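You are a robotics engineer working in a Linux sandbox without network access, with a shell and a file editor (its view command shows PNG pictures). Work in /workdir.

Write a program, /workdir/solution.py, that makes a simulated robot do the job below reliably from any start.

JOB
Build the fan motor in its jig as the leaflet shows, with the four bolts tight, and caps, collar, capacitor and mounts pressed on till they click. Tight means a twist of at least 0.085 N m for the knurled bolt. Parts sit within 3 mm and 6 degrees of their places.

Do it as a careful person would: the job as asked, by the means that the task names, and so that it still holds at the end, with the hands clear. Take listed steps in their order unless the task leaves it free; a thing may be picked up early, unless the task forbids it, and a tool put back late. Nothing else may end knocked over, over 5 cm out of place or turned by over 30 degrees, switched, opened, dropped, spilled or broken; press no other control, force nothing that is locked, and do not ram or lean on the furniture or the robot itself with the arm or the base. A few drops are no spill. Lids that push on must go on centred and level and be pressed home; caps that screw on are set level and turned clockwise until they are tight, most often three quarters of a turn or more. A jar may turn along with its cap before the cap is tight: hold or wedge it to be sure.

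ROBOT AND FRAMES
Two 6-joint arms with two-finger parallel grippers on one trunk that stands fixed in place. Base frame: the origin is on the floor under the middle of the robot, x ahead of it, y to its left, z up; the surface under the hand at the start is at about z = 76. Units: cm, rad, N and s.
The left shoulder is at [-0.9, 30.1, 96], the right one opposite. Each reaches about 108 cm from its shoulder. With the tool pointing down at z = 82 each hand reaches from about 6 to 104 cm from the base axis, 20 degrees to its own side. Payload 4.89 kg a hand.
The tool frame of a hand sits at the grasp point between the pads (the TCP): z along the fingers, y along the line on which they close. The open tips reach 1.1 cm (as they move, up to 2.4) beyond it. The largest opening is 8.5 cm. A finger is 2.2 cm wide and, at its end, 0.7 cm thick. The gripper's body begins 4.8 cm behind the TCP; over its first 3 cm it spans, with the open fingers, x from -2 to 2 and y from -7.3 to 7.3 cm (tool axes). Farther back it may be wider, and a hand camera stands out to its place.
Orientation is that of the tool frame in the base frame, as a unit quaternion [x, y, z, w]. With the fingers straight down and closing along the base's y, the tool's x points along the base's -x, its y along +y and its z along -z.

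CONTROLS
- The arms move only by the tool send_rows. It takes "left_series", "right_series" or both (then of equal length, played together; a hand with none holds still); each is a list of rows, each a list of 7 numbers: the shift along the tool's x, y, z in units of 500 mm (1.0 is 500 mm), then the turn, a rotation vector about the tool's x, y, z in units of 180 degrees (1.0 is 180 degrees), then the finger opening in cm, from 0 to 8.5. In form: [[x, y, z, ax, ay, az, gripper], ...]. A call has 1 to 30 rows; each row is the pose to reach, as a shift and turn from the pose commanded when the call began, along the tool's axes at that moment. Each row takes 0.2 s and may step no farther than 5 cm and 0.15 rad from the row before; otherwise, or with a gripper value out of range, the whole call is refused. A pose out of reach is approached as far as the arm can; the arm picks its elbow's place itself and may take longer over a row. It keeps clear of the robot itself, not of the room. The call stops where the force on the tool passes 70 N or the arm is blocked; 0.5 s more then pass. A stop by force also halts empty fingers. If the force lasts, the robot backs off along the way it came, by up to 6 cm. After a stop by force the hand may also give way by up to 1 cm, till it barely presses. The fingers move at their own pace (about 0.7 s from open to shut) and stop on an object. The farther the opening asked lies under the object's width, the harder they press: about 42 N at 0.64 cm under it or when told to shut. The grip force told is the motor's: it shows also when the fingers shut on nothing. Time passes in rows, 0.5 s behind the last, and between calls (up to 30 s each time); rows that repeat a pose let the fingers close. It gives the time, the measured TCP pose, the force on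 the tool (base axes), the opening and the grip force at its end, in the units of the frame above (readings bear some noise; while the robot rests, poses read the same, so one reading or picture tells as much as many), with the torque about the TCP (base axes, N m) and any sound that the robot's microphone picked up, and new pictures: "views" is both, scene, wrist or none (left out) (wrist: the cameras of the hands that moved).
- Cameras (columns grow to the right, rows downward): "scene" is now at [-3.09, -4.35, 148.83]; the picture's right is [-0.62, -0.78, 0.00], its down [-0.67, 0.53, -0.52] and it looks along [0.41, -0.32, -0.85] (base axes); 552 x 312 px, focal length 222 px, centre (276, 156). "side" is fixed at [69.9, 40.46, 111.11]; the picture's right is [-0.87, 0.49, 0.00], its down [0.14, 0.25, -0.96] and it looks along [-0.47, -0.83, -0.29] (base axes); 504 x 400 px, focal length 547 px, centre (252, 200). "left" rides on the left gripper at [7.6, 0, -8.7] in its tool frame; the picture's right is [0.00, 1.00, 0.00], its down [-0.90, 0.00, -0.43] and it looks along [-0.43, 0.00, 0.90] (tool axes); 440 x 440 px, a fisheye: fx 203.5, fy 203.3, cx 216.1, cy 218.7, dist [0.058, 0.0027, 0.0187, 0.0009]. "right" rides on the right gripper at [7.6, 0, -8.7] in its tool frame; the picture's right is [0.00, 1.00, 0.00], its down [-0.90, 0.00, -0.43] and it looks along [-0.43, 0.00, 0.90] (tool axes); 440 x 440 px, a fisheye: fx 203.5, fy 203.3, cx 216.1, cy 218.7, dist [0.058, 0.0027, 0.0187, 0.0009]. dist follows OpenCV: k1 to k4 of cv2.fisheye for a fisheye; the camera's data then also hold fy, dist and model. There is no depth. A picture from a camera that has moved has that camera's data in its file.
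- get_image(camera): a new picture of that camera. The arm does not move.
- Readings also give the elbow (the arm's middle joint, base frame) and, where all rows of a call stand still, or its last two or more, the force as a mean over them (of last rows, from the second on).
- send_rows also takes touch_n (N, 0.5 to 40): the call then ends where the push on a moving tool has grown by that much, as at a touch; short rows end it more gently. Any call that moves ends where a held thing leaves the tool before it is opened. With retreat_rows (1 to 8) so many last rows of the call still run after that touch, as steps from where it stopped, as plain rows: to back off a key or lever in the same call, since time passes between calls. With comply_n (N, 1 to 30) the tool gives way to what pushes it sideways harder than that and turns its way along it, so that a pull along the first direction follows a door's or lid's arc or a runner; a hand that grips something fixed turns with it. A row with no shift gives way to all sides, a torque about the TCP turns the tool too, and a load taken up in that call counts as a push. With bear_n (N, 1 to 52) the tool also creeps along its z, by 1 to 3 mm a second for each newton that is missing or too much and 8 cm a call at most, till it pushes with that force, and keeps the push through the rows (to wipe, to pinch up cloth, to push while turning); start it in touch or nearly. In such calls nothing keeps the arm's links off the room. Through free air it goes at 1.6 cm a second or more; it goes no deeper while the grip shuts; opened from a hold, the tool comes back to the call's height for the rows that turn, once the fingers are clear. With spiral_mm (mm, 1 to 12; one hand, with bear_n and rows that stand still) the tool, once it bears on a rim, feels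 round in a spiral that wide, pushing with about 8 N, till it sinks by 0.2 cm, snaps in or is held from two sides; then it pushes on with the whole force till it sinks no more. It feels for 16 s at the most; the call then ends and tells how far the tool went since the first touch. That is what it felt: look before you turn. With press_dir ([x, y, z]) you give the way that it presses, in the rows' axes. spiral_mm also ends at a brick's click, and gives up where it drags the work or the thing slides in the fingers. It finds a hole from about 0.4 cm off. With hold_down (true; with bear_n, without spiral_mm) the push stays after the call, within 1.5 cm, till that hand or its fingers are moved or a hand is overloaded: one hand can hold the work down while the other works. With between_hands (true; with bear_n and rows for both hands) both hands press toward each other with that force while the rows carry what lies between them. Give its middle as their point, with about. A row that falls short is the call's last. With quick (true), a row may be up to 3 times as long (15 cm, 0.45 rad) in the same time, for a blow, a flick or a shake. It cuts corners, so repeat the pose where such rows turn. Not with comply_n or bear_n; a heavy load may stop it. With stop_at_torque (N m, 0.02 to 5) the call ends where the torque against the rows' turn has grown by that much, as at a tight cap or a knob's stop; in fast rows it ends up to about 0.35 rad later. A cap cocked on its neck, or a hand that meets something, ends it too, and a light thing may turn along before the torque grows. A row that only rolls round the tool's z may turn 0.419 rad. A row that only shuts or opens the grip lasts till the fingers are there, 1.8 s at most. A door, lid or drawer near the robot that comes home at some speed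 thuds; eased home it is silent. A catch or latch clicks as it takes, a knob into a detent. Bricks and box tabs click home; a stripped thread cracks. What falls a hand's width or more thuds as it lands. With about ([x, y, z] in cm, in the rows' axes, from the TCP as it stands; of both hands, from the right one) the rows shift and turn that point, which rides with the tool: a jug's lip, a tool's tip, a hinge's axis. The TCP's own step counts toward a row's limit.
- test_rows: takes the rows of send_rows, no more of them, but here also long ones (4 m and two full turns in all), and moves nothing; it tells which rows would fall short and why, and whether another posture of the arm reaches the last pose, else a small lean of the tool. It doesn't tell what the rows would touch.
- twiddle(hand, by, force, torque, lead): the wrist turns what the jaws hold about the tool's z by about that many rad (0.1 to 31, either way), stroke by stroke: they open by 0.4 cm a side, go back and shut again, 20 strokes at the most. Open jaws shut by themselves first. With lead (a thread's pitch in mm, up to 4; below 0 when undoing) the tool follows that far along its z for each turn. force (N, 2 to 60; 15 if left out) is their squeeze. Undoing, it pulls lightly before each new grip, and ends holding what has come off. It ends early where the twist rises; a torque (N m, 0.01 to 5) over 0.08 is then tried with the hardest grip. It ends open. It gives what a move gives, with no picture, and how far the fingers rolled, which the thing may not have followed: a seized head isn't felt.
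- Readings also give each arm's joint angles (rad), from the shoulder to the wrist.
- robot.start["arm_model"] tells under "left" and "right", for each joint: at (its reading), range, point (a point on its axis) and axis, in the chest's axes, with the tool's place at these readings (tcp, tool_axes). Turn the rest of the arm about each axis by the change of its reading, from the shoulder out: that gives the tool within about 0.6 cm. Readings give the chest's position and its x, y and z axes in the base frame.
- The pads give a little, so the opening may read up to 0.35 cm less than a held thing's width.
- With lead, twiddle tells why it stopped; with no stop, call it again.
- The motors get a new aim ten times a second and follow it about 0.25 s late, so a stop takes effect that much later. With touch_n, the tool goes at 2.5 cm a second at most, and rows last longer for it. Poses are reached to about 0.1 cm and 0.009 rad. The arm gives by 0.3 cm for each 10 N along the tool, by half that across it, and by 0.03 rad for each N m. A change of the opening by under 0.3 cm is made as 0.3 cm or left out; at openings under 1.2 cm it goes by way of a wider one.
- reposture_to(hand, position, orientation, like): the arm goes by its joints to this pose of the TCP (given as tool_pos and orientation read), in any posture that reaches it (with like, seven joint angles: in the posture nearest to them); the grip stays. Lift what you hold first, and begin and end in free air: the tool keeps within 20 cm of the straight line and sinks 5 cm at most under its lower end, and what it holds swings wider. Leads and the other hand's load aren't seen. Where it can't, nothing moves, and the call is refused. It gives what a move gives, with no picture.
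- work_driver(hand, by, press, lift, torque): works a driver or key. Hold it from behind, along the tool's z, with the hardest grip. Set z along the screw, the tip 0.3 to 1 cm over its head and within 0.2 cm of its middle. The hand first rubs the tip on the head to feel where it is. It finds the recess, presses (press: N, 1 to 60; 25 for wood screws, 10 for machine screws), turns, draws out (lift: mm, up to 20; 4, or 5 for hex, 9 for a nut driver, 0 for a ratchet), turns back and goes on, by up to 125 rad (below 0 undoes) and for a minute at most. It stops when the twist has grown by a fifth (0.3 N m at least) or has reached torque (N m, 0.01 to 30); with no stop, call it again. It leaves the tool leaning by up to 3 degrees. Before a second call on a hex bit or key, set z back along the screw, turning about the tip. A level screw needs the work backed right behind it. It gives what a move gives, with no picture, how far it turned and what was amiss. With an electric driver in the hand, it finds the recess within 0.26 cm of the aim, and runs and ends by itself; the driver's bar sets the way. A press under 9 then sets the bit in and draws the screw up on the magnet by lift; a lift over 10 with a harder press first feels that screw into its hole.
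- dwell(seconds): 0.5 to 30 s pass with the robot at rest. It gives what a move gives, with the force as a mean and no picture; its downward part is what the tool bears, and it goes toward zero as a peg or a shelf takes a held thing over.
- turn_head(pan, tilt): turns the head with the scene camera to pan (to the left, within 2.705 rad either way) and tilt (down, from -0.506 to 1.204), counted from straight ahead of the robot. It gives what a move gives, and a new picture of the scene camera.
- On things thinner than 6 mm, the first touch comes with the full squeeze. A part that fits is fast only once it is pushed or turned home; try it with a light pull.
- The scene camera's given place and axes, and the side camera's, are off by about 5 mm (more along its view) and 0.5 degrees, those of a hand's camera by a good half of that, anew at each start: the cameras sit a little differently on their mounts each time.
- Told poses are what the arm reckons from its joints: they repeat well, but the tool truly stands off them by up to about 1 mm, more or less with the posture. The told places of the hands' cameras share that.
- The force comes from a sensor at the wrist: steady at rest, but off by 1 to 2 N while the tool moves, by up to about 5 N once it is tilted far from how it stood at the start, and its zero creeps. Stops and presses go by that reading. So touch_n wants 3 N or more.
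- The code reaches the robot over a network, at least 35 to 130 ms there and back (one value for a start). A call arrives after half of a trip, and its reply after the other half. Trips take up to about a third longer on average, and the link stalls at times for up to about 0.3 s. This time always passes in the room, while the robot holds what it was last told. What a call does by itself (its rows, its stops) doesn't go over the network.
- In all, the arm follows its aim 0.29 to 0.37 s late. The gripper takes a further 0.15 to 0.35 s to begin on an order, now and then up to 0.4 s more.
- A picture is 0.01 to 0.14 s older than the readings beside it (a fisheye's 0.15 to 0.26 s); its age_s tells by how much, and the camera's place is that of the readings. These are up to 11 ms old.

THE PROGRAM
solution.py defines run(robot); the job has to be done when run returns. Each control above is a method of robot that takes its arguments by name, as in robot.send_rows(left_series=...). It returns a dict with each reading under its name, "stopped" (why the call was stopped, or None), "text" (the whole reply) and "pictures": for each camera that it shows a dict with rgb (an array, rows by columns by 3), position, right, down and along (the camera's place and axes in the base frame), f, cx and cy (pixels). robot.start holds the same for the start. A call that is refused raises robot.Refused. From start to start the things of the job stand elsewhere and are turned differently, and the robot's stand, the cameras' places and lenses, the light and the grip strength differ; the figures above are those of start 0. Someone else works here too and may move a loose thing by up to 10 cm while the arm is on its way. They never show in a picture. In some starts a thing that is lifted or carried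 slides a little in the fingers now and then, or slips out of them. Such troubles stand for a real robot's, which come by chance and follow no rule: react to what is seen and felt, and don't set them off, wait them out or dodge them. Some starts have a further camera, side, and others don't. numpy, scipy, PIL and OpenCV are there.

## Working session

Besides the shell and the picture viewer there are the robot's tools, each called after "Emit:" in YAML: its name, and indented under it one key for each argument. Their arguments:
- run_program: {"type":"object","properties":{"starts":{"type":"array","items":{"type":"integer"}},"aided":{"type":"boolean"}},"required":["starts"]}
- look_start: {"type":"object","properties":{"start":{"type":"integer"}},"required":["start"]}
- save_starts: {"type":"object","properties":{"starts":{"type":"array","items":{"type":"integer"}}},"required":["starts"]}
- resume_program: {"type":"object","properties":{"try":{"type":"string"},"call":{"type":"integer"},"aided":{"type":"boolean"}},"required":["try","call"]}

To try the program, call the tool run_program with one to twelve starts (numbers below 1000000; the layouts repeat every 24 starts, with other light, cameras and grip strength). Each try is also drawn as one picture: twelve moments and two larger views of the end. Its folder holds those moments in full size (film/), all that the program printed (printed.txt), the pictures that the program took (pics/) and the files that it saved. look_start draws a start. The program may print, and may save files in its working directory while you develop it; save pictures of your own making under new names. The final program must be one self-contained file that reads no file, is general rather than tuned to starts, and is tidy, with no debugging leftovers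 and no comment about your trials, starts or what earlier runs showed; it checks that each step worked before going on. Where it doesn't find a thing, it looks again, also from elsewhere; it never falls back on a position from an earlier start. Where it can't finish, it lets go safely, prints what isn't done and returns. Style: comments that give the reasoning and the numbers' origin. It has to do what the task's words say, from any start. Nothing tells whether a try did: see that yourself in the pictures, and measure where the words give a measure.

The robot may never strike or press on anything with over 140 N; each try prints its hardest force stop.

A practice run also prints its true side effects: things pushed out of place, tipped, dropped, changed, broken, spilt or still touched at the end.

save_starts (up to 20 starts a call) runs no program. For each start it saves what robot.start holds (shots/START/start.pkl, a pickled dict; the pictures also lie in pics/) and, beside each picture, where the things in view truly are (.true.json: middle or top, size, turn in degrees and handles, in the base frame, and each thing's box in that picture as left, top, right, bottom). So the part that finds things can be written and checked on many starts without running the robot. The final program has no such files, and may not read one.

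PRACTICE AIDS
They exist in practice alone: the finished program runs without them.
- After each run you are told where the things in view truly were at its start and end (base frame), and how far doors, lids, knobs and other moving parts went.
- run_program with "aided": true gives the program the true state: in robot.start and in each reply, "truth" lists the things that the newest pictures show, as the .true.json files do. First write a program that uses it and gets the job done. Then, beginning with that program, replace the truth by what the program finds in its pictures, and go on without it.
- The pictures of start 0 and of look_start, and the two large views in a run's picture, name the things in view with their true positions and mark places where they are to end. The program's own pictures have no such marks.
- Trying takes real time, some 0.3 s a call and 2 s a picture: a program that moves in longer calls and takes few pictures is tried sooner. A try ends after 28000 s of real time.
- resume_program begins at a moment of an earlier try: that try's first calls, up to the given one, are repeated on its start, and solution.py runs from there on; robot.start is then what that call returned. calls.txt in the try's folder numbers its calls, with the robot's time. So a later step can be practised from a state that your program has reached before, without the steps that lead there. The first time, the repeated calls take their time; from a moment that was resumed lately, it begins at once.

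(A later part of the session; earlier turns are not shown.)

```bash
cd /workdir && cat src/10_base.py src/20_arm.py src/55_seats.py
```

```text
"""Builds the fan motor in its jig, in the order of the leaflet.

Lengths are in cm, angles in rad, forces in N. Unless said otherwise, places are in the bench
frame: the origin is on the board's top under the motor's axis, x points to the back of the bench
(towards the capacitor's cup), y to the left along the board, z up. The sizes of the parts and of
the bench's fixtures were measured in hand-camera pictures and by touch. Where the bench stands and
where the parts lie is found anew in the pictures of each run.
"""
import functools
from dataclasses import dataclass, replace

import cv2
import numpy as np
from scipy.optimize import least_squares
from scipy.spatial.transform import Rotation

X, Y, UP = np.eye(3)
DOWNWARD = np.diag([-1.0, 1.0, -1.0])  # tool axes with the fingers straight down


class Trouble(Exception):
    """A step did not go as planned; looking again and repeating it may help."""


# --------------------------------------------------------------------------------------------------
# Geometry
# --------------------------------------------------------------------------------------------------

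def length(v):
    return np.sqrt(np.sum(np.square(v), axis=-1))


def unit(v):
    return v / (length(v)[..., None] + 1e-12)


def turn(axis, angle=1.0):
    """Rotation matrices about the axes by the angles (both may be arrays)."""
    vector = np.asarray(axis, float) * np.asarray(angle, float)[..., None]
    return Rotation.from_rotvec(vector.reshape(-1, 3)).as_matrix().reshape(vector.shape + (3,))


def rotation_vector(matrix):
    return Rotation.from_matrix(matrix).as_rotvec()


def tilt_to(axis):
    """The shortest rotations that bring UP onto the unit axes."""
    hinge = unit(np.cross(UP, axis) + 1e-7 * X)
    return turn(hinge, np.arccos(np.clip(axis[..., 2], -1, 1)))


def heading(angle):
    angle = np.asarray(angle, float)
    return np.stack([np.cos(angle), np.sin(angle), 0 * angle], -1)


def grid(*values):
    """All combinations of the values, one in each row."""
    return np.stack(np.meshgrid(*values, indexing='ij'), -1).reshape(-1, len(values)).astype(float)


class Solid:
    """A box, or a cylinder along its own z, that the hands keep clear of."""

    def __init__(self, centre, half, axes=np.eye(3), is_round=False):
        self.centre, self.half = np.array(centre, float), np.array(half, float)
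        self.axes, self.is_round = axes, is_round
        self.top = self.centre[2] + self.half[2]   # of an upright one

    def placed(self, centre, axes):
        return Solid(centre + axes @ self.centre, self.half, axes @ self.axes, self.is_round)

    def distance(self, points):
        """Signed distance from the surface, below zero inside."""
        local = np.abs((points - self.centre) @ self.axes)
        if self.is_round:
            over = [np.hypot(local[..., 0], local[..., 1]) - self.half[0],
                    local[..., 2] - self.half[2]]
        else:
            over = [local[..., i] - self.half[i] for i in range(3)]
        outside = np.sqrt(sum(np.maximum(o, 0) ** 2 for o in over))
        return outside + np.minimum(np.maximum.reduce(over), 0)

    def corners(self):
        if self.is_round:
            rim = heading(np.arange(0, 12, 1 if self.half[0] > 0.5 else 3) * np.pi / 6)
            local = np.vstack([rim + z * UP for z in np.linspace(-1, 1, 2 + int(self.half[2]))])
        else:
            local = grid((-1, 0, 1), (-1, 0, 1), (-1, 1))
        return self.centre + (local * self.half) @ self.axes.T


def box(xs, ys, zs):
    limits = np.array([xs, ys, zs], float)
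    return Solid(limits.mean(1), np.ptp(limits, axis=1) / 2)


def post(x, y, radius, z0, z1):
    return Solid((x, y, (z0 + z1) / 2), (radius, radius, (z1 - z0) / 2), is_round=True)


def gaps(points, radii, solids, enough=3.0):
    """For each row of balls, the least gap to any of the solids, capped at enough."""
    least = np.full(len(points), float(enough))
    middle = points.mean(1)
    spread = (length(points - middle[:, None]) + radii).max(1)
    # Bounding spheres rule most of the solids out at once.
    apart = (length(middle[:, None] - [solid.centre for solid in solids]) - spread[:, None]
             - length([solid.half for solid in solids]))
    for index in np.flatnonzero((apart < enough).any(0)):
        near = solids[index].distance(middle) - spread < least
        if near.any():
            gap = solids[index].distance(points[near]) - radii
            least[near] = np.minimum(least[near], gap.min(1))
    return least


# --------------------------------------------------------------------------------------------------
# The bench
# --------------------------------------------------------------------------------------------------

TABLE_Z = -1.2                 # the board is 1.2 thick
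ROUGH_BOARD_Z = 76 - TABLE_Z   # base frame, from the stated height of the bench; then felt
BOARD = box((-18.5, 9.5), (-29, 29), (-9, 0))
TABLE = box((-20.5, 65), (-75, 48), (-30, TABLE_Z))
WALL = box((-150, 65), (-100, -75), (-77, 150))
RACK = box((-9.7, 6.7), (-26.5, -24.5), (-1, 4.7))
STAND = box((0.1, 3.1), (23.5, 26.5), (-1, 3.2))   # the block with a hole for the rotor
SOCKET = box((10.8, 19.2), (32.7, 46.2), (-2, 2.1))
SWITCH = box((12.3, 17.7), (33.2, 37.2), (-2, 4.2))  # with a margin: it must not be pressed
JIG = ([box((-4.4, 4.4), (-4.4, 4.4), (-1, 2.0)), box((-1.2, 1.2), (-6.6, 6.6), (-1, 2.0)),
        box((4, 7.4), (-1.3, 1.3), (-1, 2.0))]   # with the rear bracket's plate, ears and arm
       + [box((3.4, 4.4), (side * 1.2, side * 4.4), (-1, 2.5)).placed(0, turn(UP, angle))
          for side in (-1, 1) for angle in np.arange(4) * np.pi / 2])

BOLT_HOLES = grid((-2.45, 2.45), (-2.45, 2.45))
STUDS = grid((0,), (-5.35, 5.35))
CUP = (5.8, 0)
BOSS_TOP, POST_TOP, CUP_TOP, EAR_TOP, STUD_TOP = 2.6, 4.2, 3.2, 2.0, 2.9
REAR_BRACKET = ([post(0, 0, 1.65, 1, BOSS_TOP), post(*CUP, 1.55, 1, CUP_TOP)]
                + [post(x, y, 0.3, 1, STUD_TOP) for x, y in STUDS]
                + [post(x, y, 0.6, 1, POST_TOP) for x, y in BOLT_HOLES]
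                # Two guide tabs at each corner centre the stator.
                + [box((3.15, 3.45), (side * 1.9, side * 3.0), (1, 4.8)).placed(0, turn(UP, angle))
                   for side in (-1, 1) for angle in np.arange(4) * np.pi / 2])

RACK_HOLES = grid((-8.25, -3.75, 0.75, 5.25), (-25.5,))
FELT_PEGS = grid((-8.5,), (12.5, 18.5))
WASHER_PEGS = grid((-12,), (5.5,))
PEG_SHOULDER = 0.8
PEGS = ([post(x, y, 0.95, -1, 1.3) for x, y in FELT_PEGS]
        + [post(x, y, 0.7, -1, 1.2) for x, y in WASHER_PEGS])

# The leaflet leans back by 30 degrees; its easel fills the space behind it.
LEAFLET = Solid((-0.3, -53.5, 10.0), (5.2, 21.8, 16.3), turn(UP, -0.26) @ turn(Y, 0.524))
CLUTTER = [LEAFLET, SOCKET, SWITCH,
           box((22, 42), (1, 20), (-2, 3)),       # tray of knobs
           box((16, 60), (-80, -25), (-2, 10)),   # rag and fan guard
           box((34, 60), (-25, 50), (-2, 19)),    # fan column
           box((16, 60), (50, 75), (-20, 32))]    # fan foot
FIXTURES = [BOARD, TABLE, WALL, RACK, STAND] + JIG + REAR_BRACKET + PEGS + CLUTTER


def ground(points, solids):
    """Height of the highest of the upright solids at each point's x and y."""
    heights = np.full(points.shape[:-1], TABLE_Z)
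    for solid in solids:
        inside = solid.distance(points * [1, 1, 0] + solid.centre * UP) < 0
        heights[inside] = np.maximum(heights[inside], solid.top)
    return heights
# --------------------------------------------------------------------------------------------------
# The arms and grippers
# --------------------------------------------------------------------------------------------------

# Link lengths as robot.start["arm_model"] gives them; the left arm mirrors the right one.
SHOULDER = np.array([6.0, -42.0, 96.0])
SIDE_OFFSET, WRIST_LINK, TOOL_LENGTH = 13.4, 10.0, 24.2
STRETCH_MAX = 81.62   # shoulder to wrist: 42.5 + 39.2, less a little so that the elbow stays bent
STRETCH_MIN = 17.5    # at 15.6 the forearm meets the upper arm
ROLL_MAX = 2.95       # the last joint ends at 3.05
ROLL_STEP = 0.41      # a row that only rolls may turn by 0.419
TRUNK = [box((-6, 18), (-57, 57), (70, 81)),   # base frame: the beam and the arms' feet
         post(6, -42, 8.5, 78, 104), post(6, 42, 8.5, 78, 104)]
PARKED_ARM = np.array([(20, 41, 88), (13, 19, 143)])   # the other upper arm, while that hand waits
GIVE_UP, GIVE_OUT = 0.04, 0.007   # how far the tool yields for each N that pushes it up

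CAMERA_PLACE = np.array([7.6, 0.0, -8.7])   # tool frame
WIDE_OPEN = 8.5
PAD_HALF_WIDTH, PAD_LENGTH = 1.1, 3.75


def tip_depth(opening):
    """How far the fingertips reach beyond the TCP: they swing on links 5.75 long."""
    return np.sqrt(5.75 ** 2 - (opening / 2 - 0.55) ** 2) - 3.3


def gripper_pieces(opening):
    """The gripper as convex pieces, each a cloud of ball centres (tool frame) with one radius."""
    inner, tip = opening / 2, tip_depth(opening)

    def slab(half_width, start, end, spacing):
        across = np.linspace(-half_width, half_width, int(2 * half_width / spacing) + 2)
        along = np.linspace(start, end, int(length(np.subtract(end, start)) / spacing) + 2)
        return np.array([(x, y, z) for x in across for y, z in along])

    finger = [(np.vstack([slab(1.0, (inner + 0.1, tip - 0.1), (inner + 0.1, tip - 3.6), 0.7),
                          slab(1.0, (inner + 0.63, tip - 0.1), (inner + 0.63, tip - 3.6), 0.55)]),
               0.1),
              (slab(0.3, (inner + 0.4, tip - 1.5), (inner + 1.0, tip - 3.3), 0.6), 0.4),
              (slab(0.8, (inner + 0.8, tip - 4.3), (inner + 2.55, tip - 5.1), 0.8), 0.65),
              (slab(1.4, (inner + 0.75, tip - 4.45), (1.35, -7.7), 1.0), 0.6),
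              (slab(0.7, (inner + 2.45, tip - 5.4), (5.6 + 0.15 * inner, -6.2 - 0.5 * inner), 1.0),
               0.85)]
    pieces = [(points * [1, side, 1], radius) for points, radius in finger for side in (-1, 1)]
    return pieces + [(grid((-2.2, 0, 2.2), (-2.8, 0, 2.8), (-8.1, -11)), 1.7)]


@functools.cache
def gripper_balls(opening):
    """Centres and radii of balls that cover the gripper, its mount and its camera."""
    pieces = gripper_pieces(opening) + [
        (grid((0,), (0,), (-14, -18)), 5.2), (grid((0,), (0,), (-TOOL_LENGTH,)), 7.0),
        (np.array([CAMERA_PLACE + (0.5, 0, -1.0), (6, 0, -12)]), 2.6)]
    return (np.vstack([points for points, _ in pieces]),
            np.concatenate([np.full(len(points), radius) for points, radius in pieces]))


class Hand:
    """One arm with its gripper and camera. A pose is a TCP position and a matrix of tool axes."""

    def __init__(self, robot, name):
        self.robot, self.name = robot, name
        self.mirror = np.array([1.0, 1.0 if name == 'right' else -1.0, 1.0])
        self.reply = robot.start
        self.heard_click = False
        # Each arm is off by its own millimetre, so each keeps its own idea of the bench frame.
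        self.origin, self.axes = np.zeros(3), np.eye(3)
        self.camera_error = np.zeros(6)   # shift and turn of the camera on its mount
        self.balance = np.float32(1)      # the camera's colour gains
        self.aim = self.base_pose()       # the commanded pose, from which rows are counted
        self.asked_opening = WIDE_OPEN
        self.held = None                  # the part in the fingers, in the tool frame
        self.barred = []                  # places that the wrist has failed to reach
        start, end = PARKED_ARM * self.mirror
        self.body = TRUNK + [Solid((start + end) / 2, (13, 13, length(end - start) / 2),
                                   tilt_to(unit(end - start)), is_round=True)]

    # Readings

    def reading(self, key):
        return np.array(self.reply[f'{self.name}_{key}'], float)

    def base_pose(self):
        return self.reading('tool_pos'), Rotation.from_quat(self.reading('orientation')).as_matrix()

    def to_base(self, position, axes):
        return position @ self.axes.T + self.origin, self.axes @ axes

    def to_bench(self, position, axes):
        return (position - self.origin) @ self.axes, self.axes.T @ axes

    def pose(self):
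        return self.to_bench(*self.base_pose())

    def aimed_pose(self):
        return self.to_bench(*self.aim)

    def opening(self):
        return float(np.clip(self.reading('grip_width'), 0, WIDE_OPEN))

    def grips(self, width):
        """Whether the fingers press on something that wide. The pads give by up to 0.35."""
        return -0.4 < self.opening() - width < 0.25 and self.reading('gripper_force') > 1

    def tips(self):
        """The point between the fingertips."""
        position, axes = self.pose()
        return position + axes[:, 2] * tip_depth(self.opening())

    def force(self):
        mean = self.reply.get(f'{self.name}_mean force')
        return (self.reading('force') if mean is None else np.array(mean)) @ self.axes

    # Kinematics

    def outward(self, position):
        """The level direction from this arm's shoulder to the position."""
        shoulder = (SHOULDER * self.mirror - self.origin) @ self.axes
        return unit((position - shoulder) * [1, 1, 0])

    def posture(self, position, axes):
        """Shoulder pan, the wrist's distance and height in the arm's plane, pitch, swing, roll."""
        position, axes = self.to_base(position, axes)
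        axes = axes * np.outer(self.mirror, self.mirror)
        wrist = position * self.mirror - TOOL_LENGTH * axes[..., 2] - SHOULDER
        radius = np.maximum(length(wrist[..., :2]), SIDE_OFFSET)
        pan = np.arctan2(wrist[..., 1], wrist[..., 0]) - np.arcsin(SIDE_OFFSET / radius)
        rest = turn(UP, -pan) @ axes @ DOWNWARD
        pitch = np.arctan2(rest[..., 0, 2], rest[..., 2, 2])
        return np.stack([pan, np.sqrt(radius ** 2 - SIDE_OFFSET ** 2) - WRIST_LINK * np.cos(pitch),
                         wrist[..., 2] + WRIST_LINK * np.sin(pitch), pitch,
                         -np.arcsin(np.clip(rest[..., 1, 2], -1, 1)),
                         np.arctan2(rest[..., 1, 0], rest[..., 1, 1])], -1)

    def pose_of(self, posture):
        pan, out, up, pitch, swing, roll = np.moveaxis(posture, -1, 0)
        axes = turn(UP, pan) @ turn(Y, pitch) @ turn(X, swing) @ turn(UP, roll) @ DOWNWARD
        wrist = (heading(pan) * (out + WRIST_LINK * np.cos(pitch))[..., None]
                 + heading(pan + np.pi / 2) * SIDE_OFFSET
                 + UP * (up - WRIST_LINK * np.sin(pitch))[..., None])
        position = (SHOULDER + wrist + TOOL_LENGTH * axes[..., 2]) * self.mirror
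        return self.to_bench(position, axes * np.outer(self.mirror, self.mirror))

    def reaches(self, position, axes, spare=0.0):
        _, out, up, pitch, swing, roll = np.moveaxis(self.posture(position, axes), -1, 0)
        stretch, wrist = np.hypot(out, up), position - TOOL_LENGTH * axes[..., 2]
        # The limits on pitch and swing keep the wrist well away from its singular posture.
        return ((stretch < STRETCH_MAX - spare) & (stretch > STRETCH_MIN + spare) & (out > 11)
                & (np.abs(roll) < ROLL_MAX) & (np.abs(swing) < 1.1) & (np.abs(pitch) < 1.4)
                & np.all([length(wrist - place) > 8 for place in self.barred], axis=0))

    def clearance(self, positions, axes, opening, solids, load=(), enough=3.0):
        """For each pose, the least gap between the solids and the hand, its wrist and its load."""
        solids = solids + [s.placed(-self.origin @ self.axes, self.axes.T) for s in self.body]
        axes = np.broadcast_to(axes, (len(positions), 3, 3))
        centres, radii = gripper_balls(opening)
        pads = radii < 0.5
        groups = [(centres[pads], radii[pads]), (centres[~pads], radii[~pads])]
        groups += [(solid.corners(), 0.0) for solid in load]
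        found = [gaps(positions[:, None] + points @ axes.transpose(0, 2, 1), sizes, solids, enough)
                 for points, sizes in groups]
        # The wrist's two housings (radius 6) stand beside the tool, at the forearm's end.
        pan, out, up = self.posture(positions, axes)[:, :3].T
        joint = SHOULDER + heading(pan) * out[:, None] + UP * up[:, None]
        housings = np.stack([joint, joint + SIDE_OFFSET * heading(pan + np.pi / 2)], 1)
        found.append(gaps((housings * self.mirror - self.origin) @ self.axes, 8.0, solids, enough))
        return np.min(found, axis=0)

    # Motion

    def call(self, control, **arguments):
        """Uses a control. Returns why it stopped, or an empty text."""
        try:
            self.reply = getattr(self.robot, control)(**arguments)
        except self.robot.Refused as refusal:
            raise Trouble(f'{control} was refused: {refusal}') from refusal
        self.heard_click |= any(word in str(self.reply.get('heard')) for word in ('snap', 'click'))
        return self.reply['stopped'] or ('out of reach' * ('out of reach' in self.reply['text']))

    def send(self, positions, axes, rest=0, openings=None, **options):
        """Goes through the poses, a row each, and rests. Returns whether a touch ended the move."""
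        axes = np.broadcast_to(axes, (len(positions), 3, 3))
        openings = openings or [self.asked_opening] * len(positions)
        self.asked_opening = openings[-1]
        poses = [(*self.to_base(p, a), o) for p, a, o in zip(positions, axes, openings)]
        poses += poses[-1:] * rest
        while poses:
            chunk, (start, start_axes) = poses[:30], self.aim
            rows = [np.r_[(p - start) @ start_axes / 50, rotation_vector(start_axes.T @ a) / np.pi,
                          opening].tolist() for p, a, opening in chunk]
            stop = self.call('send_rows', **{f'{self.name}_series': rows}, **options)
            position, measured_axes = self.base_pose()
            if stop:
                self.aim = position, measured_axes
                if 'as was asked' in stop or 'the amount asked' in stop:
                    return True
                if 'out of reach' in stop and -axes[-1, 2, 2] < 0.95:
                    self.barred.append(positions[-1] - TOOL_LENGTH * axes[-1, :, 2])
                if self.held or 'left the tool' not in stop:
                    raise Trouble(stop)
                # Fingertips that come off a part which they only pressed count as losing it.
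                poses = poses[1 + np.argmin([length(p - position) for p, _, _ in chunk]):]
                continue
            self.aim, poses = chunk[-1][:2], poses[30:]
            if length(self.force()) < 2.5:
                # In free air the readings scatter round the commanded pose; leaning on them a
                # little keeps the reckoning from drifting.
                error = rotation_vector(measured_axes @ self.aim[1].T)
                self.aim = (self.aim[0] + 0.4 * (position - self.aim[0]),
                            turn(error, 0.4) @ self.aim[1])
        return False

    def line(self, position, axes=None, step=3.0, rest=0, touch=None):
        """A straight move. With touch it ends at that force and returns whether it did."""
        start, start_axes = self.aimed_pose()
        twist = rotation_vector((start_axes if axes is None else axes) @ start_axes.T)
        count = int(max(length(position - start) / step, length(twist) / 0.13)) + 1
        shares = np.arange(1, count + 1) / count
        return self.send(start + np.outer(shares, position - start),
                         turn(twist, shares) @ start_axes, rest,
                         **({'touch_n': touch} if touch else {}))

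    def shift(self, by, **options):
        return self.line(self.aimed_pose()[0] + by, **options)

    def grip(self, opening):
        """Sets the fingers and returns the opening that they reach."""
        self.asked_opening = float(np.clip(opening, 0, WIDE_OPEN))
        self.shift(0.0, rest=1)
        return self.opening()

    def roll_left(self):
        """How far the last joint can still turn clockwise."""
        return ROLL_MAX + self.mirror[1] * self.posture(*self.aimed_pose())[5]

    def roll(self, angle, sink=0.0, **options):
        """Turns clockwise about the tool's axis. Returns whether a torque ended the turn."""
        position, axes = self.aimed_pose()
        shares = np.linspace(0, 1, int(angle / ROLL_STEP) + 2)[1:]
        return self.send(position - np.outer(shares, sink * UP), axes @ turn(UP, angle * shares),
                         **options)

    def roll_back(self, position, angle, opening, grip):
        """Lets go, turns back by the angle about the position and grips again."""
        axes = self.aimed_pose()[1]
        angles = np.r_[np.linspace(0, angle, int(abs(angle) / ROLL_STEP) + 2), angle]
        self.send(np.tile(position, (len(angles), 1)), axes @ turn(UP, -angles),
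                  openings=[opening] * (len(angles) - 1) + [grip])

    def bear(self, force, spiral_mm=None):
        """Pushes down and stays so. It gives way sideways, or feels for the hole in a spiral."""
        manner = {'spiral_mm': spiral_mm} if spiral_mm else {'comply_n': 1}
        self.call('send_rows', **{f'{self.name}_series': [[0] * 6 + [self.asked_opening]] * 8},
                  bear_n=force, press_dir=(-self.aim[1][2]).tolist(), **manner)
        position, axes = self.pose()
        give = GIVE_UP * UP + GIVE_OUT * self.outward(position)
        self.aim = self.to_base(position - self.force()[2] * give, axes)

    def push(self, position, force):
        """Goes straight down to the position, or until it takes that force.

        As the arm yields outward under a load, it goes in short steps that are each aimed anew."""
        for _ in range(40):
            off, spare = self.pose()[0] - position, force - self.force()[2]
            if off[2] < 0 or spare < 0:
                break
            self.shift(-0.6 * off * [1, 1, 0] - (0.15 + 0.025 * spare) * UP, step=0.25, rest=1)

    def relax(self):
        """Takes the load off the tool where it stands."""
        self.line(self.pose()[0])

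    def route(self, position, axes, height):
        """Poses that rise to the height, cross over and come down, all of them within reach."""
        start, start_axes = self.aimed_pose()
        shares = np.linspace(0, 1, 60)
        # Blending the postures keeps each joint within its range.
        postures = np.linspace(self.posture(start, start_axes), self.posture(position, axes), 60)
        way, way_axes = self.pose_of(postures)
        way[:, 2] = np.maximum(start[2] + shares * (position[2] - start[2]), height)
        way = np.vstack([np.linspace(start, way[0], 30), way, np.linspace(way[-1], position, 30)])
        way_axes = np.concatenate([[start_axes] * 30, way_axes, [axes] * 30])
        postures = self.posture(way, way_axes)
        limits = [np.sqrt(np.maximum(stretch ** 2 - postures[:, 2] ** 2, 0))
                  for stretch in (STRETCH_MIN, STRETCH_MAX)]
        postures[:, 1] = np.clip(postures[:, 1], *limits)
        way, way_axes = self.pose_of(postures)
        # Resample evenly, in thirds of a row of at most 4 cm and 0.13 rad.
        twists = length(rotation_vector(way_axes[1:] @ way_axes[:-1].transpose(0, 2, 1)))
        rows = np.r_[0, np.cumsum(np.maximum(length(np.diff(way, axis=0)) / 4, twists / 0.13))]
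        marks = np.linspace(0, rows[-1], 3 * (int(rows[-1]) + 1) + 1)
        return self.pose_of(np.stack([np.interp(marks, rows, c) for c in postures.T], -1))

    def travel(self, position, axes, solids):
        """Goes to a pose by the lowest route that keeps well clear of the solids."""
        lowest = min(position[2], self.aimed_pose()[0][2])
        load = self.held.solids() if self.held else ()
        opening = self.opening() if self.held else self.asked_opening
        for wanted in (2.0, 0.7):
            for height in lowest + np.r_[0:12:2, 12:45:4]:
                way, way_axes = self.route(position, axes, height)
                gap = self.clearance(way, way_axes, opening, solids, load, wanted)
                # Right over its ends a route cannot be freer than the ends themselves.
                needed = [gap[end] + np.maximum(
                    0.3 * np.maximum(length(way - way[end]) - 5, 0),
                    np.minimum(length((way - way[end])[:, :2]), 0.8 - gap[end])) for end in (0, -1)]
                if np.all(gap > np.minimum(np.min(needed, 0), wanted) - 0.25):
                    self.send(way[3::3], way_axes[3::3], rest=2)
                    return
        raise Trouble('no free route')

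    def park(self, solids):
        """Folds the arm up high beside its own shoulder, out of the other arm's way."""
        position, axes = self.to_bench(np.array([28.0, -68, 120]) * self.mirror, DOWNWARD)
        # The hand is 11 cm in radius, and needs room to swing as it leaves.
        position += max(20 - WALL.distance(position), 0) * (Y + 0.8 * X)
        self.travel(position, axes, solids)

    def picture(self):
        data = self.robot.get_image(camera=self.name)['pictures'][self.name]
        return View(data, self, self.opening())
# --------------------------------------------------------------------------------------------------
# The leaflet
# --------------------------------------------------------------------------------------------------

@dataclass(eq=False)
class Seat:
    """A place that guides a part. The heights are those of the part's foot."""
    kind: Kind
    at: tuple
    home: float
    mouth: float          # here the part first meets the pin or the hole
    caught: float         # from here on down it is guided, and may be let go
    tips: float = 0.0     # the opening with which the fingertips bear on its top
    fit: str = 'loose'    # 'loose', 'tight', 'click' or 'thread'

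    def part(self):
        return Part(self.kind, np.array([*self.at, self.home]), np.eye(3))


AXIS, SHAFT_TOP = (0, 0), 13.1
# Step 1, the rear bracket, already lies in the jig.
STEPS = [
    Seat(SLEEVE, AXIS, 2.0, BOSS_TOP, 2.5, 0, 'tight'),
    Seat(FELT, AXIS, 2.6, 3.4, 3.3, 1.8),
    Seat(BLACK_CAP, AXIS, 2.6, 3.4, 3.0, 1.3, 'click'),
    Seat(STATOR, AXIS, 3.5, 4.8, 3.8, 4.0),
    Seat(ROTOR, AXIS, 0.4, 6.9, 2.5, 0),
    Seat(SPACER, AXIS, 6.5, SHAFT_TOP, 12.3, 1.0),
    Seat(WASHER, AXIS, 7.5, SHAFT_TOP, 12.3, 1.2),
    Seat(FRONT_BRACKET, AXIS, 5.7, SHAFT_TOP, 5.95, 2.0),
    Seat(SLEEVE, AXIS, 8.2, SHAFT_TOP, 12.9, 1.1, 'tight'),
    *[Seat(BOLT, BOLT_HOLES[i], 3.6, 8.2, 4.4, 0, 'thread') for i in (0, 3, 1, 2)],   # crosswise
    Seat(FELT, AXIS, 8.8, SHAFT_TOP, 9.5, 1.8),
    Seat(BRASS_CAP, AXIS, 8.8, SHAFT_TOP, 9.25, 1.5, 'click'),
    Seat(COLLAR, AXIS, 9.9, SHAFT_TOP, 12.4, 1.2, 'click'),
    Seat(CAPACITOR, CUP, 2.0, CUP_TOP, 2.9, 0, 'click'),
    *[Seat(MOUNT, at, 2.1, STUD_TOP, 2.7, 0, 'click') for at in STUDS],
]
# Where the parts are kept that cannot stand by themselves or be taken from a flat top.
HOLDERS = ([Seat(FELT, at, PEG_SHOULDER, 1.4, 1.2) for at in FELT_PEGS]
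           + [Seat(WASHER, at, PEG_SHOULDER, 1.3, 1.1) for at in WASHER_PEGS]
           + [Seat(BOLT, at, 0.1, 4.7, 3.0) for at in RACK_HOLES]
           + [Seat(ROTOR, STAND.centre[:2], 0.1, STAND.top, 1.8)])


def holder_of(part):
    """The seat in which the part sits, or None."""
    for seat in HOLDERS + STEPS:
        if (seat.kind is part.kind and length(part.foot[:2] - seat.at) < 0.6
                and seat.home - 0.3 < part.foot[2] < seat.mouth + 0.3):
            return seat
    return None


DOUBTFUL = 0.7   # resemblance: the bare bench scores about 0.2, a part 0.9 to 1.4


def is_sure(part):
    """Bare steel mirrors what is round it, so it scores less than a painted part."""
    if holder_of(part):
        return part.score > DOUBTFUL + 0.05
    return part.score > (0.88 if part.kind.patches[0][0] == 'steel' else 1.0)


def census(kinds, views, solids, shunned, known, refuted):
    """Finds a part for each entry of kinds, clear of the known ones, as far as the views show."""
    found = []

    def is_new(place):
        return all(part.distance(place + np.outer((0, 1.4), UP)).min() > 0.3
                   for part in known + found)

    def candidates(kind):
        for part in (seat.part() for seat in HOLDERS if seat.kind is kind):
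            yield refine(part, clear_views(views, part.body + UP, solids), 0.15, count=30)
        for paint in (kind.patches[0][0], *kind.also_shows):
            for place in sightings(kind, paint, views, solids, shunned, kinds.count(kind) + 6):
                if is_new(place + 0.7 * UP):
                    yield locate(kind, clear_views(views, place + 0.7 * UP, solids), place, solids)

    def missing(kind):
        return kinds.count(kind) > sum(part.kind is kind for part in found)

    # Large parts go first, as a small outline may fit somewhere on them.
    for kind in sorted(set(kinds), key=lambda kind: (-kind.width * kind.height ** 0.3, kind.name)):
        doubtful = []
        for part in candidates(kind):
            if any(other.kind is kind and length(other.body - part.body) < 1 for other in refuted):
                part.score -= 0.25
            if is_sure(part) and is_new(part.body):
                found.append(part)
            elif part.score > DOUBTFUL:
                doubtful.append(part)
            if not missing(kind):
                break
        for part in sorted(doubtful, key=lambda part: -part.score):
            if missing(kind) and is_new(part.body):
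                found.append(part)
    return found
```

```bash
cd /workdir && ls runs | tail -20 && cat tools/dev.py && cat tmp/x1.py && cat tools/S tools/C
```

```text
028_start0
028_start14
028_start25
028_start45
029_start101
029_start102
029_start105
029_start107
029_start108
029_start109
029_start113
029_start114
029_start116
029_start119
029_start98
029_start99
030_start109
031_start108
032_start108
033_start108
# ---- development wrapper ----
import pickle as _pk, time as _tm, os as _os, traceback as _tb, builtins as _bi
np.set_printoptions(precision=2,suppress=True,linewidth=200)
_KN={s.kind.name:s.kind for s in STEPS}; _TN={'black cap':'black','brass cap':'brass'}
class _P(_pk.Pickler):
    def persistent_id(s,o): return o.name if isinstance(o,Kind) else None
class _U(_pk.Unpickler):
    def persistent_load(s,n): return _KN[n]
def _dump(o,f): _P(open(f,'wb')).dump(o)
def _pt(p): return None if p is None else (p.kind,p.foot,p.axes,p.score)
class _G: n=0; t=0; truth=[]; pics=[]; tag=''; job=None; stop=None; t0=_tm.time()
def _log(*a):
    with open('log.txt','a') as f: _bi.print(_G.n,'%.0f'%_G.t,*a,file=f)
def print(*a):
    _log('PRINT',*a); _bi.print(_G.n,*a)
    if str(a[0]).startswith('Stopped'): _log(_tb.format_exc()[-900:].replace('\n',' | '))
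    if _G.job and _G.job.failures>_MAXFAIL: raise SystemExit
class _Proxy:
    def __init__(s,r): s.r=r; s.start=r.start; s.Refused=r.Refused
    def __getattr__(s,k):
        def f(**a):
            try: r=getattr(s.r,k)(**a)
            except s.Refused as e: _log('REFUSED',k,e); raise
            _G.n+=1; _G.t=r.get('time',_G.t)
            if r.get('pictures'): _G.truth=r.get('truth',[])
            ex=[l[:230] for l in r['text'].split('\n') if l and not l.startswith(('left_','right_','chest','time','head','left joints','right joints','truth'))]
            if k!='get_image' and ex and not (len(ex)<3 and ('as was asked' in ' '.join(ex) or 'amount asked' in ' '.join(ex)) and 'heard' not in ' '.join(ex)): _log('   ',k,{x:a[x] for x in a if 'series' not in x and x!='press_dir'},*ex)
            return r
        return f
def _terr(hand,p):
    c=[((t['centre']-hand.origin)@hand.axes-p.centre,t['tilt']) for t in _G.truth if _TN.get(p.kind.name,p.kind.name) in t['name']]
    return 'TRUE%s T%d'%min(c,key=lambda e:length(e[0])) if c else ''
def _ps(p): return '%s %s T%.0f s%.2f'%(p.kind.name,p.centre,np.degrees(np.arccos(np.clip(p.axes[2,2],-1,1))),p.score)
def _wrap(cls,name):
    def d(f):
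        o=getattr(cls,name); setattr(cls,name,lambda s,*a,**k:f(o,s,*a,**k))
    return d
@_wrap(Hand,'picture')
def _(o,s):
    v=o(s); _G.pics.append(dict(n=_G.n,tag=_G.tag,hand=s.name,data={k:x for k,x in v.data.items() if k!='rgb'},opening=v.opening,frame=(s.origin,s.axes,s.camera_error,s.balance),held=_pt(s.held),truth=_G.truth)); return v
@_wrap(Hand,'bear')
def _(o,s,*a,**k):
    r=o(s,*a,**k); _log('   bear',a[:1]+tuple(k.values()),s.tips(),s.force(),s.opening()); return r
@_wrap(Hand,'push')
def _(o,s,p,f):
    T=[]; sh=s.shift
    def g(*a,**k): r=sh(*a,**k); T.append('%.2f,%.2f,%.2f/%.0f,%.0f,%.0f'%(*(s.pose()[0]-p),*s.force())); return r
    s.shift=g
    try: o(s,p,f)
    finally: del s.shift; _log('   push',f,*T)
@_wrap(Hand,'line')
def _(o,s,*a,**k):
    if k.get('touch') and s.held and _G.tag=='place' and _INHAND:
        s.picture(); _G.tag='placing'; p,ax=s.pose(); _log('   inhand',_terr(s,Part(s.held.kind,p+ax@s.held.foot,ax@s.held.axes)),'w',s.opening())
    r=o(s,*a,**k)
    if k.get('touch') and (r or s.held or k['touch']>5):
        p,ax=s.pose(); _log('   touch',r,*(('foot',p+ax@s.held.foot) if s.held else ('tips',s.tips())),s.force(),s.opening())
    return r
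_INHAND=True
@_wrap(Job,'tighten')
def _(o,s,seat):
    r=o(s,seat); _log('   tight %.3f'%r); return r
@_wrap(Bench,'take_stock')
def _(o,s,*a):
    _G.tag='survey'; o(s,*a); _log('STOCK',len(s.loose),'/',len(s.steps),' | '.join('%s(%.0f,%.0f T%.0f %.2f)'%(p.kind.name[:5],*p.centre[:2],np.degrees(np.arccos(np.clip(p.axes[2,2],-1,1))),p.score) for p in s.loose))
@_wrap(Bench,'examine')
def _(o,s,p):
    _G.tag=p.kind.name; r=o(s,p); _log(' exam',*((_ps(r[0]),_terr(s.hands[0],r[0])) if r[0] else ('REFUTED',_ps(p)))); return r
@_wrap(Job,'pick')
def _(o,s,m,p,v):
    L=[np.degrees(np.arccos(np.clip(-tool_pose(m.held,e)[1][2,2],-1,1))) for e in (m.start,m.end)]
    _log(' pick',m.hand.name,'c%.1f L%.0f/%.0f op%.1f'%(m.cost,*L,m.opening-m.width),'held',m.held.foot-[0,0,tip_depth(m.width)],'to',m.end.foot,'T%.0f'%np.degrees(np.arccos(min(1,m.end.axes[2,2]))))
    o(s,m,p,v); _log('   w',m.hand.opening(),m.hand.reading('gripper_force'),'miss',m.held.foot-m.hand.held.foot)
@_wrap(Job,'place')
def _(o,s,m,*a,**k):
    _G.tag='place'; return o(s,m,*a,**k)
@_wrap(Job,'do_step')
def _(o,s,seat):
    i=STEPS.index(seat); _log('STEP',i,seat.kind.name,'real %.0f'%(_tm.time()-_G.t0),'cpu %.0f'%_tm.process_time())
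    _dump(dict(hands=[{k:x for k,x in h.__dict__.items() if k not in('robot','reply','body')} for h in s.hands],unparked=[h.name for h in s.unparked],i=i,loose=s.loose and [_pt(p) for p in s.loose],n=_G.n),'state_%d.pkl'%_G.n)
    if i==_G.stop: raise SystemExit
    if _NOBOLTS and seat.kind is BOLT:
        b=[p for p in s.loose or [] if p.kind is BOLT]
        if b: s.loose.remove(b[0]); s.fitted.append(b[0])
        return
    o(s,seat)
@_wrap(Job,'settle_in')
def _(o,s):
    _G.job=s
    if _RESUME:
        st=_U(open('/workdir/runs/%s/state_%d.pkl'%_RESUME[:2],'rb')).load(); r=s.robot.dwell(seconds=0.5); H={h.name:h for h in s.hands}
        for d in st['hands']: H[d['name']].__dict__.update(d); H[d['name']].reply=r
        s.hands=[H[d['name']] for d in st['hands']]; s.unparked=[H[n] for n in st['unparked']]; s.steps=STEPS[st['i']:]; s.fitted=[x.part() for x in STEPS[:st['i']]]
        s.loose=st['loose'] and [Part(*p) for p in st['loose']]; _G.n=st['n']+1; _G.stop=_RESUME[2]
        if len(_RESUME)>3:
            _G.n=_RESUME[3]+1; s.loose=None; s.unparked=list(s.hands)
            for h in s.hands: h.aim=h.base_pose(); h.asked_opening=h.opening(); h.held=None
    else:
        o(s)
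        for h in s.hands: _log('FRAME',h.name,h.origin,np.degrees(np.arctan2(h.axes[1,0],h.axes[0,0])).round(2),h.camera_error*[1,1,1,100,100,100])
_RESUME=None; _NOBOLTS=False; _MAXFAIL=4
_run=run
def run(robot):
    if 'right_tool_pos' not in robot.start: robot.start.update(robot.dwell(seconds=0.5))
    try: _run(_Proxy(robot))
    except SystemExit: pass
    except Exception: print(_tb.format_exc()[-700:])
    finally: _dump(_G.pics,'pics.pkl'); _log('END real %.0f cpu %.0f'%(_tm.time()-_G.t0,_tm.process_time()))
_RESUME=('029_start108',234,10)
def _exp(s,seat):
    h=s.hands[0]
    def st(t): _log(t,h.tips(),h.force(),h.opening(),h.reading('gripper_force'),np.degrees(h.pose()[1][:2,2]))
    _log('out',h.outward(np.zeros(3)))
    for op in (1.1,1.3):
        s.feel(np.array([-11.,-3,0]),op,1.0); st('touch')
        for i in range(3): h.shift(0.0,rest=3); st('rest')
        for i in range(5): h.shift(-0.35*UP,step=0.2,rest=3); st('push')
        h.shift(0.0,rest=6); st('rest')
        h.shift(3*UP,rest=2); st('up')
    raise SystemExit
Job.do_step=_exp
#!/bin/bash
# S step glob
for d in /workdir/runs/$2; do echo "== $(basename $d)"; awk -v s=$1 '$3=="STEP"{on=($4==s)} on&&$3!="STEP"' $d/log.txt | grep -v "send_rows {[^}]*} stops so far: [0-9]*, the hardest at [0-9]* N$" | grep -E "${3:-.}" | cut -c1-${4:-170}; done
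#!/bin/bash
/workdir/tools/L "$@" | sed 's/^\([0-9]*\) [0-9]* */\1 /; s/  */ /g; s/approached as far as the arm can//; s/; the commanded.*//'
```

```bash
cd /workdir && sed -n 1,140p src/45_parts.py
```

```text
# --------------------------------------------------------------------------------------------------
# The parts
# --------------------------------------------------------------------------------------------------

@dataclass(eq=False)
class Kind:
    """A sort of part. Its frame has the origin in the middle of its foot and z along its axis."""
    name: str
    width: float
    height: float
    outline: np.ndarray
    patches: list            # (paint, samples), a sample being a place and a normal on the surface
    solids: list             # the heaviest first
    holds: list              # (width, from, to): the stretches of its side that the pads may take
    squeeze: float = 1.0     # the fingers are asked to shut this far under the width
    is_round: bool = True
    reversible: bool = False  # both ends look alike
    also_shows: tuple = ()   # further paints by which it may catch the eye


def patch(radius, z, facing=1):
    return rim(radius, z, facing)[:, [0, 3]]


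def flank(radius, zs, angles=(-0.9, -0.45, 0, 0.45, 0.9)):
    """Surface samples on the side of a cylinder that faces the camera."""
    return np.array([(radius * out + z * UP, out) for out in heading(angles) for z in zs])


def ring(name, paint, radius, height, bore, recess=None, squeeze=1.0):
    """A plain ring, or a cap if its underside has a recess of that radius."""
    holes = [rim(bore, height, hole=True), rim(recess or bore, 0, -1, hole=True)]
    if recess:
        holes.append(rim(bore, height - 0.2, -1, hole=True))
    middle = (radius + bore) / 2
    surface = [patch(middle, height), patch(middle, 0, -1),
               flank(radius, np.linspace(0.25, 0.75, int(2 * height) + 1) * height)]
    return Kind(name, 2 * radius, height, np.vstack([drum(radius, 0, height)] + holes),
                [(paint, np.vstack(surface))], [post(0, 0, radius, 0, height)],
                [(2 * radius, min(0, height - 0.45), height)], squeeze, reversible=not recess)


def plate(z, facing=1):
    """The square face, with its four bolt holes, that stator and front bracket share."""
    return np.vstack([square((-3.1, 3.1), (-3.1, 3.1), z, facing, 0.6)]
                     + [rim(0.28, z, facing, at, hole=True)[::2] for at in BOLT_HOLES])


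SLEEVE = ring('sleeve bearing', 'bronze', 0.75, 1.4, 0.42)
FELT = ring('felt ring', 'cream', 1.25, 0.6, 0.79, squeeze=0.35)
BLACK_CAP = ring('black cap', 'black', 1.64, 1.05, 0.65, recess=1.35)
BRASS_CAP = ring('brass cap', 'brass', 1.64, 1.05, 0.65, recess=1.35)
SPACER = ring('nylon spacer', 'white', 0.75, 1.0, 0.42)
WASHER = ring('fibre washer', 'red', 0.95, 0.2, 0.42, squeeze=0.4)
COLLAR = ring('collar', 'green', 1.1, 0.9, 0.41)
MOUNT = ring('rubber mount', 'black', 0.8, 1.2, 0.33, squeeze=0.6)
CAPACITOR = Kind(
    'capacitor', 2.4, 4.4, np.vstack([drum(1.2, 0, 4.4), rim(0.95, 4.4, hole=True)]),
    [('white', np.vstack([flank(1.2, (0.4, 1.6, 2.8, 4.0)), patch(0.6, 0, -1)])),
     ('black', patch(0.5, 4.4))], [post(0, 0, 1.2, 0, 4.4)], [(2.4, 0, 4.4)])
BOLT = Kind(
    'bolt', 1.36, 6.1, np.vstack([drum(0.68, 4.6, 6.1), drum(0.2, 0, 4.4, ends=())]),
    [('steel', np.vstack([patch(0.35, 6.1), patch(0.45, 4.6, -1)[::2],
                          flank(0.68, (4.75, 5.0, 5.7, 5.95), (-0.45, 0, 0.45)),
                          flank(0.2, np.arange(0.2, 4.5, 0.6), (0,))]))],
    [post(0, 0, 0.68, 4.6, 6.1), post(0, 0, 0.2, 0, 4.6)], [(1.36, 4.6, 6.1)],
    also_shows=('white',))
BOLT_HEAD = replace(BOLT, outline=drum(0.68, 4.6, 6.1), patches=[('steel', patch(0.35, 6.1))])
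ROTOR = Kind(
    'rotor', 3.4, 12.7,
    np.vstack([drum(1.7, 3.85, 5.85, ends=()), rim(1.58, 6.15), rim(1.58, 3.55, -1),
               drum(0.4, 0.1, 2.6, ends=(-1,)), drum(0.4, 6.6, 12.6, ends=(1,))]),
    [('steel', np.vstack([patch(1.1, 6.15), patch(1.1, 3.55, -1), flank(0.4, (8, 10, 12), (0,))])),
     ('black', flank(1.7, (4.4, 5.3)))],
    [post(0, 0, 1.7, 3.55, 6.15), post(0, 0, 0.4, 0, 12.7)], [(0.8, 6.6, 12.3), (3.4, 3.85, 5.85)],
    also_shows=('black', 'white'))
STATOR = Kind(
    'stator', 6.2, 3.4,
    np.vstack([plate(2.7), rim(2.7, 3.2, hole=True), rim(1.87, 3.35, hole=True)]),
    [('copper', patch(2.3, 3.4)),
     ('steel', np.array([((*at, 2.7), UP) for corner in BOLT_HOLES / 2.45
                         for at in (corner * (2.85, 1.85), corner * (1.85, 2.85))]))],
    [box((-3.1, 3.1), (-3.1, 3.1), (0.7, 2.7)), post(0, 0, 2.75, 0, 3.4)], [(6.2, 0.7, 2.7)],
    is_round=False)
FRONT_BRACKET = Kind(
    'front bracket', 6.2, 3.1,
    np.vstack([plate(2.5), rim(1.64, 3.1), rim(0.8, 3.1, hole=True)]
              + [square(sorted((1.9 * x, 3.0 * x)), sorted((3.1 * y, 3.42 * y)), 2.4, spacing=0.3)
                 for x, y in grid((-1, 1), (-1, 1))]),
    [('steel', np.vstack([patch(2.6, 2.5), patch(1.25, 3.1)[::2],
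                          [((*at, 2.4), UP) for at in grid((-2.7, -2.2, 2.2, 2.7), (-3.27, 3.27))]]))],
    [box((-3.1, 3.1), (-3.1, 3.1), (2.1, 2.5)), post(0, 0, 1.65, 2.5, 3.1)]
    + [box((1.9 * x, 3.0 * x), (1.9 * y, 3.42 * y), (0, 2.5)) for x, y in grid((-1, 1), (-1, 1))],
    [(6.2, 1.4, 2.5)], is_round=False)


@dataclass(eq=False)
class Part:
    kind: Kind
    foot: np.ndarray
    axes: np.ndarray
    score: float = 0.0       # how well the pictures bear this pose out

    @property
    def centre(self):
        return self.foot + self.axes[:, 2] * self.kind.height / 2

    @property
    def body(self):
        """The middle of its heaviest piece."""
        return self.foot + self.axes @ self.kind.solids[0].centre

    @property
    def upright(self):
        return self.axes[2, 2] > 0.9995

    @property
    def leaning(self):
        """Neither standing nor lying, so that only the pictures tell its tilt."""
        return (abs(self.axes[2, 2]) < 0.9995
                and abs(self.axes[2, 2] - lying_axes(self.kind)[2, 2]) > 1e-6)

    def solids(self):
        return [solid.placed(self.foot, self.axes) for solid in self.kind.solids]

    def turned(self, angle):
        """The part after a turn about the upright through its heaviest piece."""
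        spin = turn(UP, angle)
        return Part(self.kind, self.body + spin @ (self.foot - self.body), spin @ self.axes)

    def distance(self, points):
        return np.min([solid.distance(points) for solid in self.solids()], 0)


def resemblance(kind, views, feet, axes, coarseness=0.0):
    """How well each pose explains the views, from 0 to about 1.5.

    It adds the contrast along the edges and the paint on the faces, less that paint round about."""
    total = weight = 0.0
    for view in views:
```

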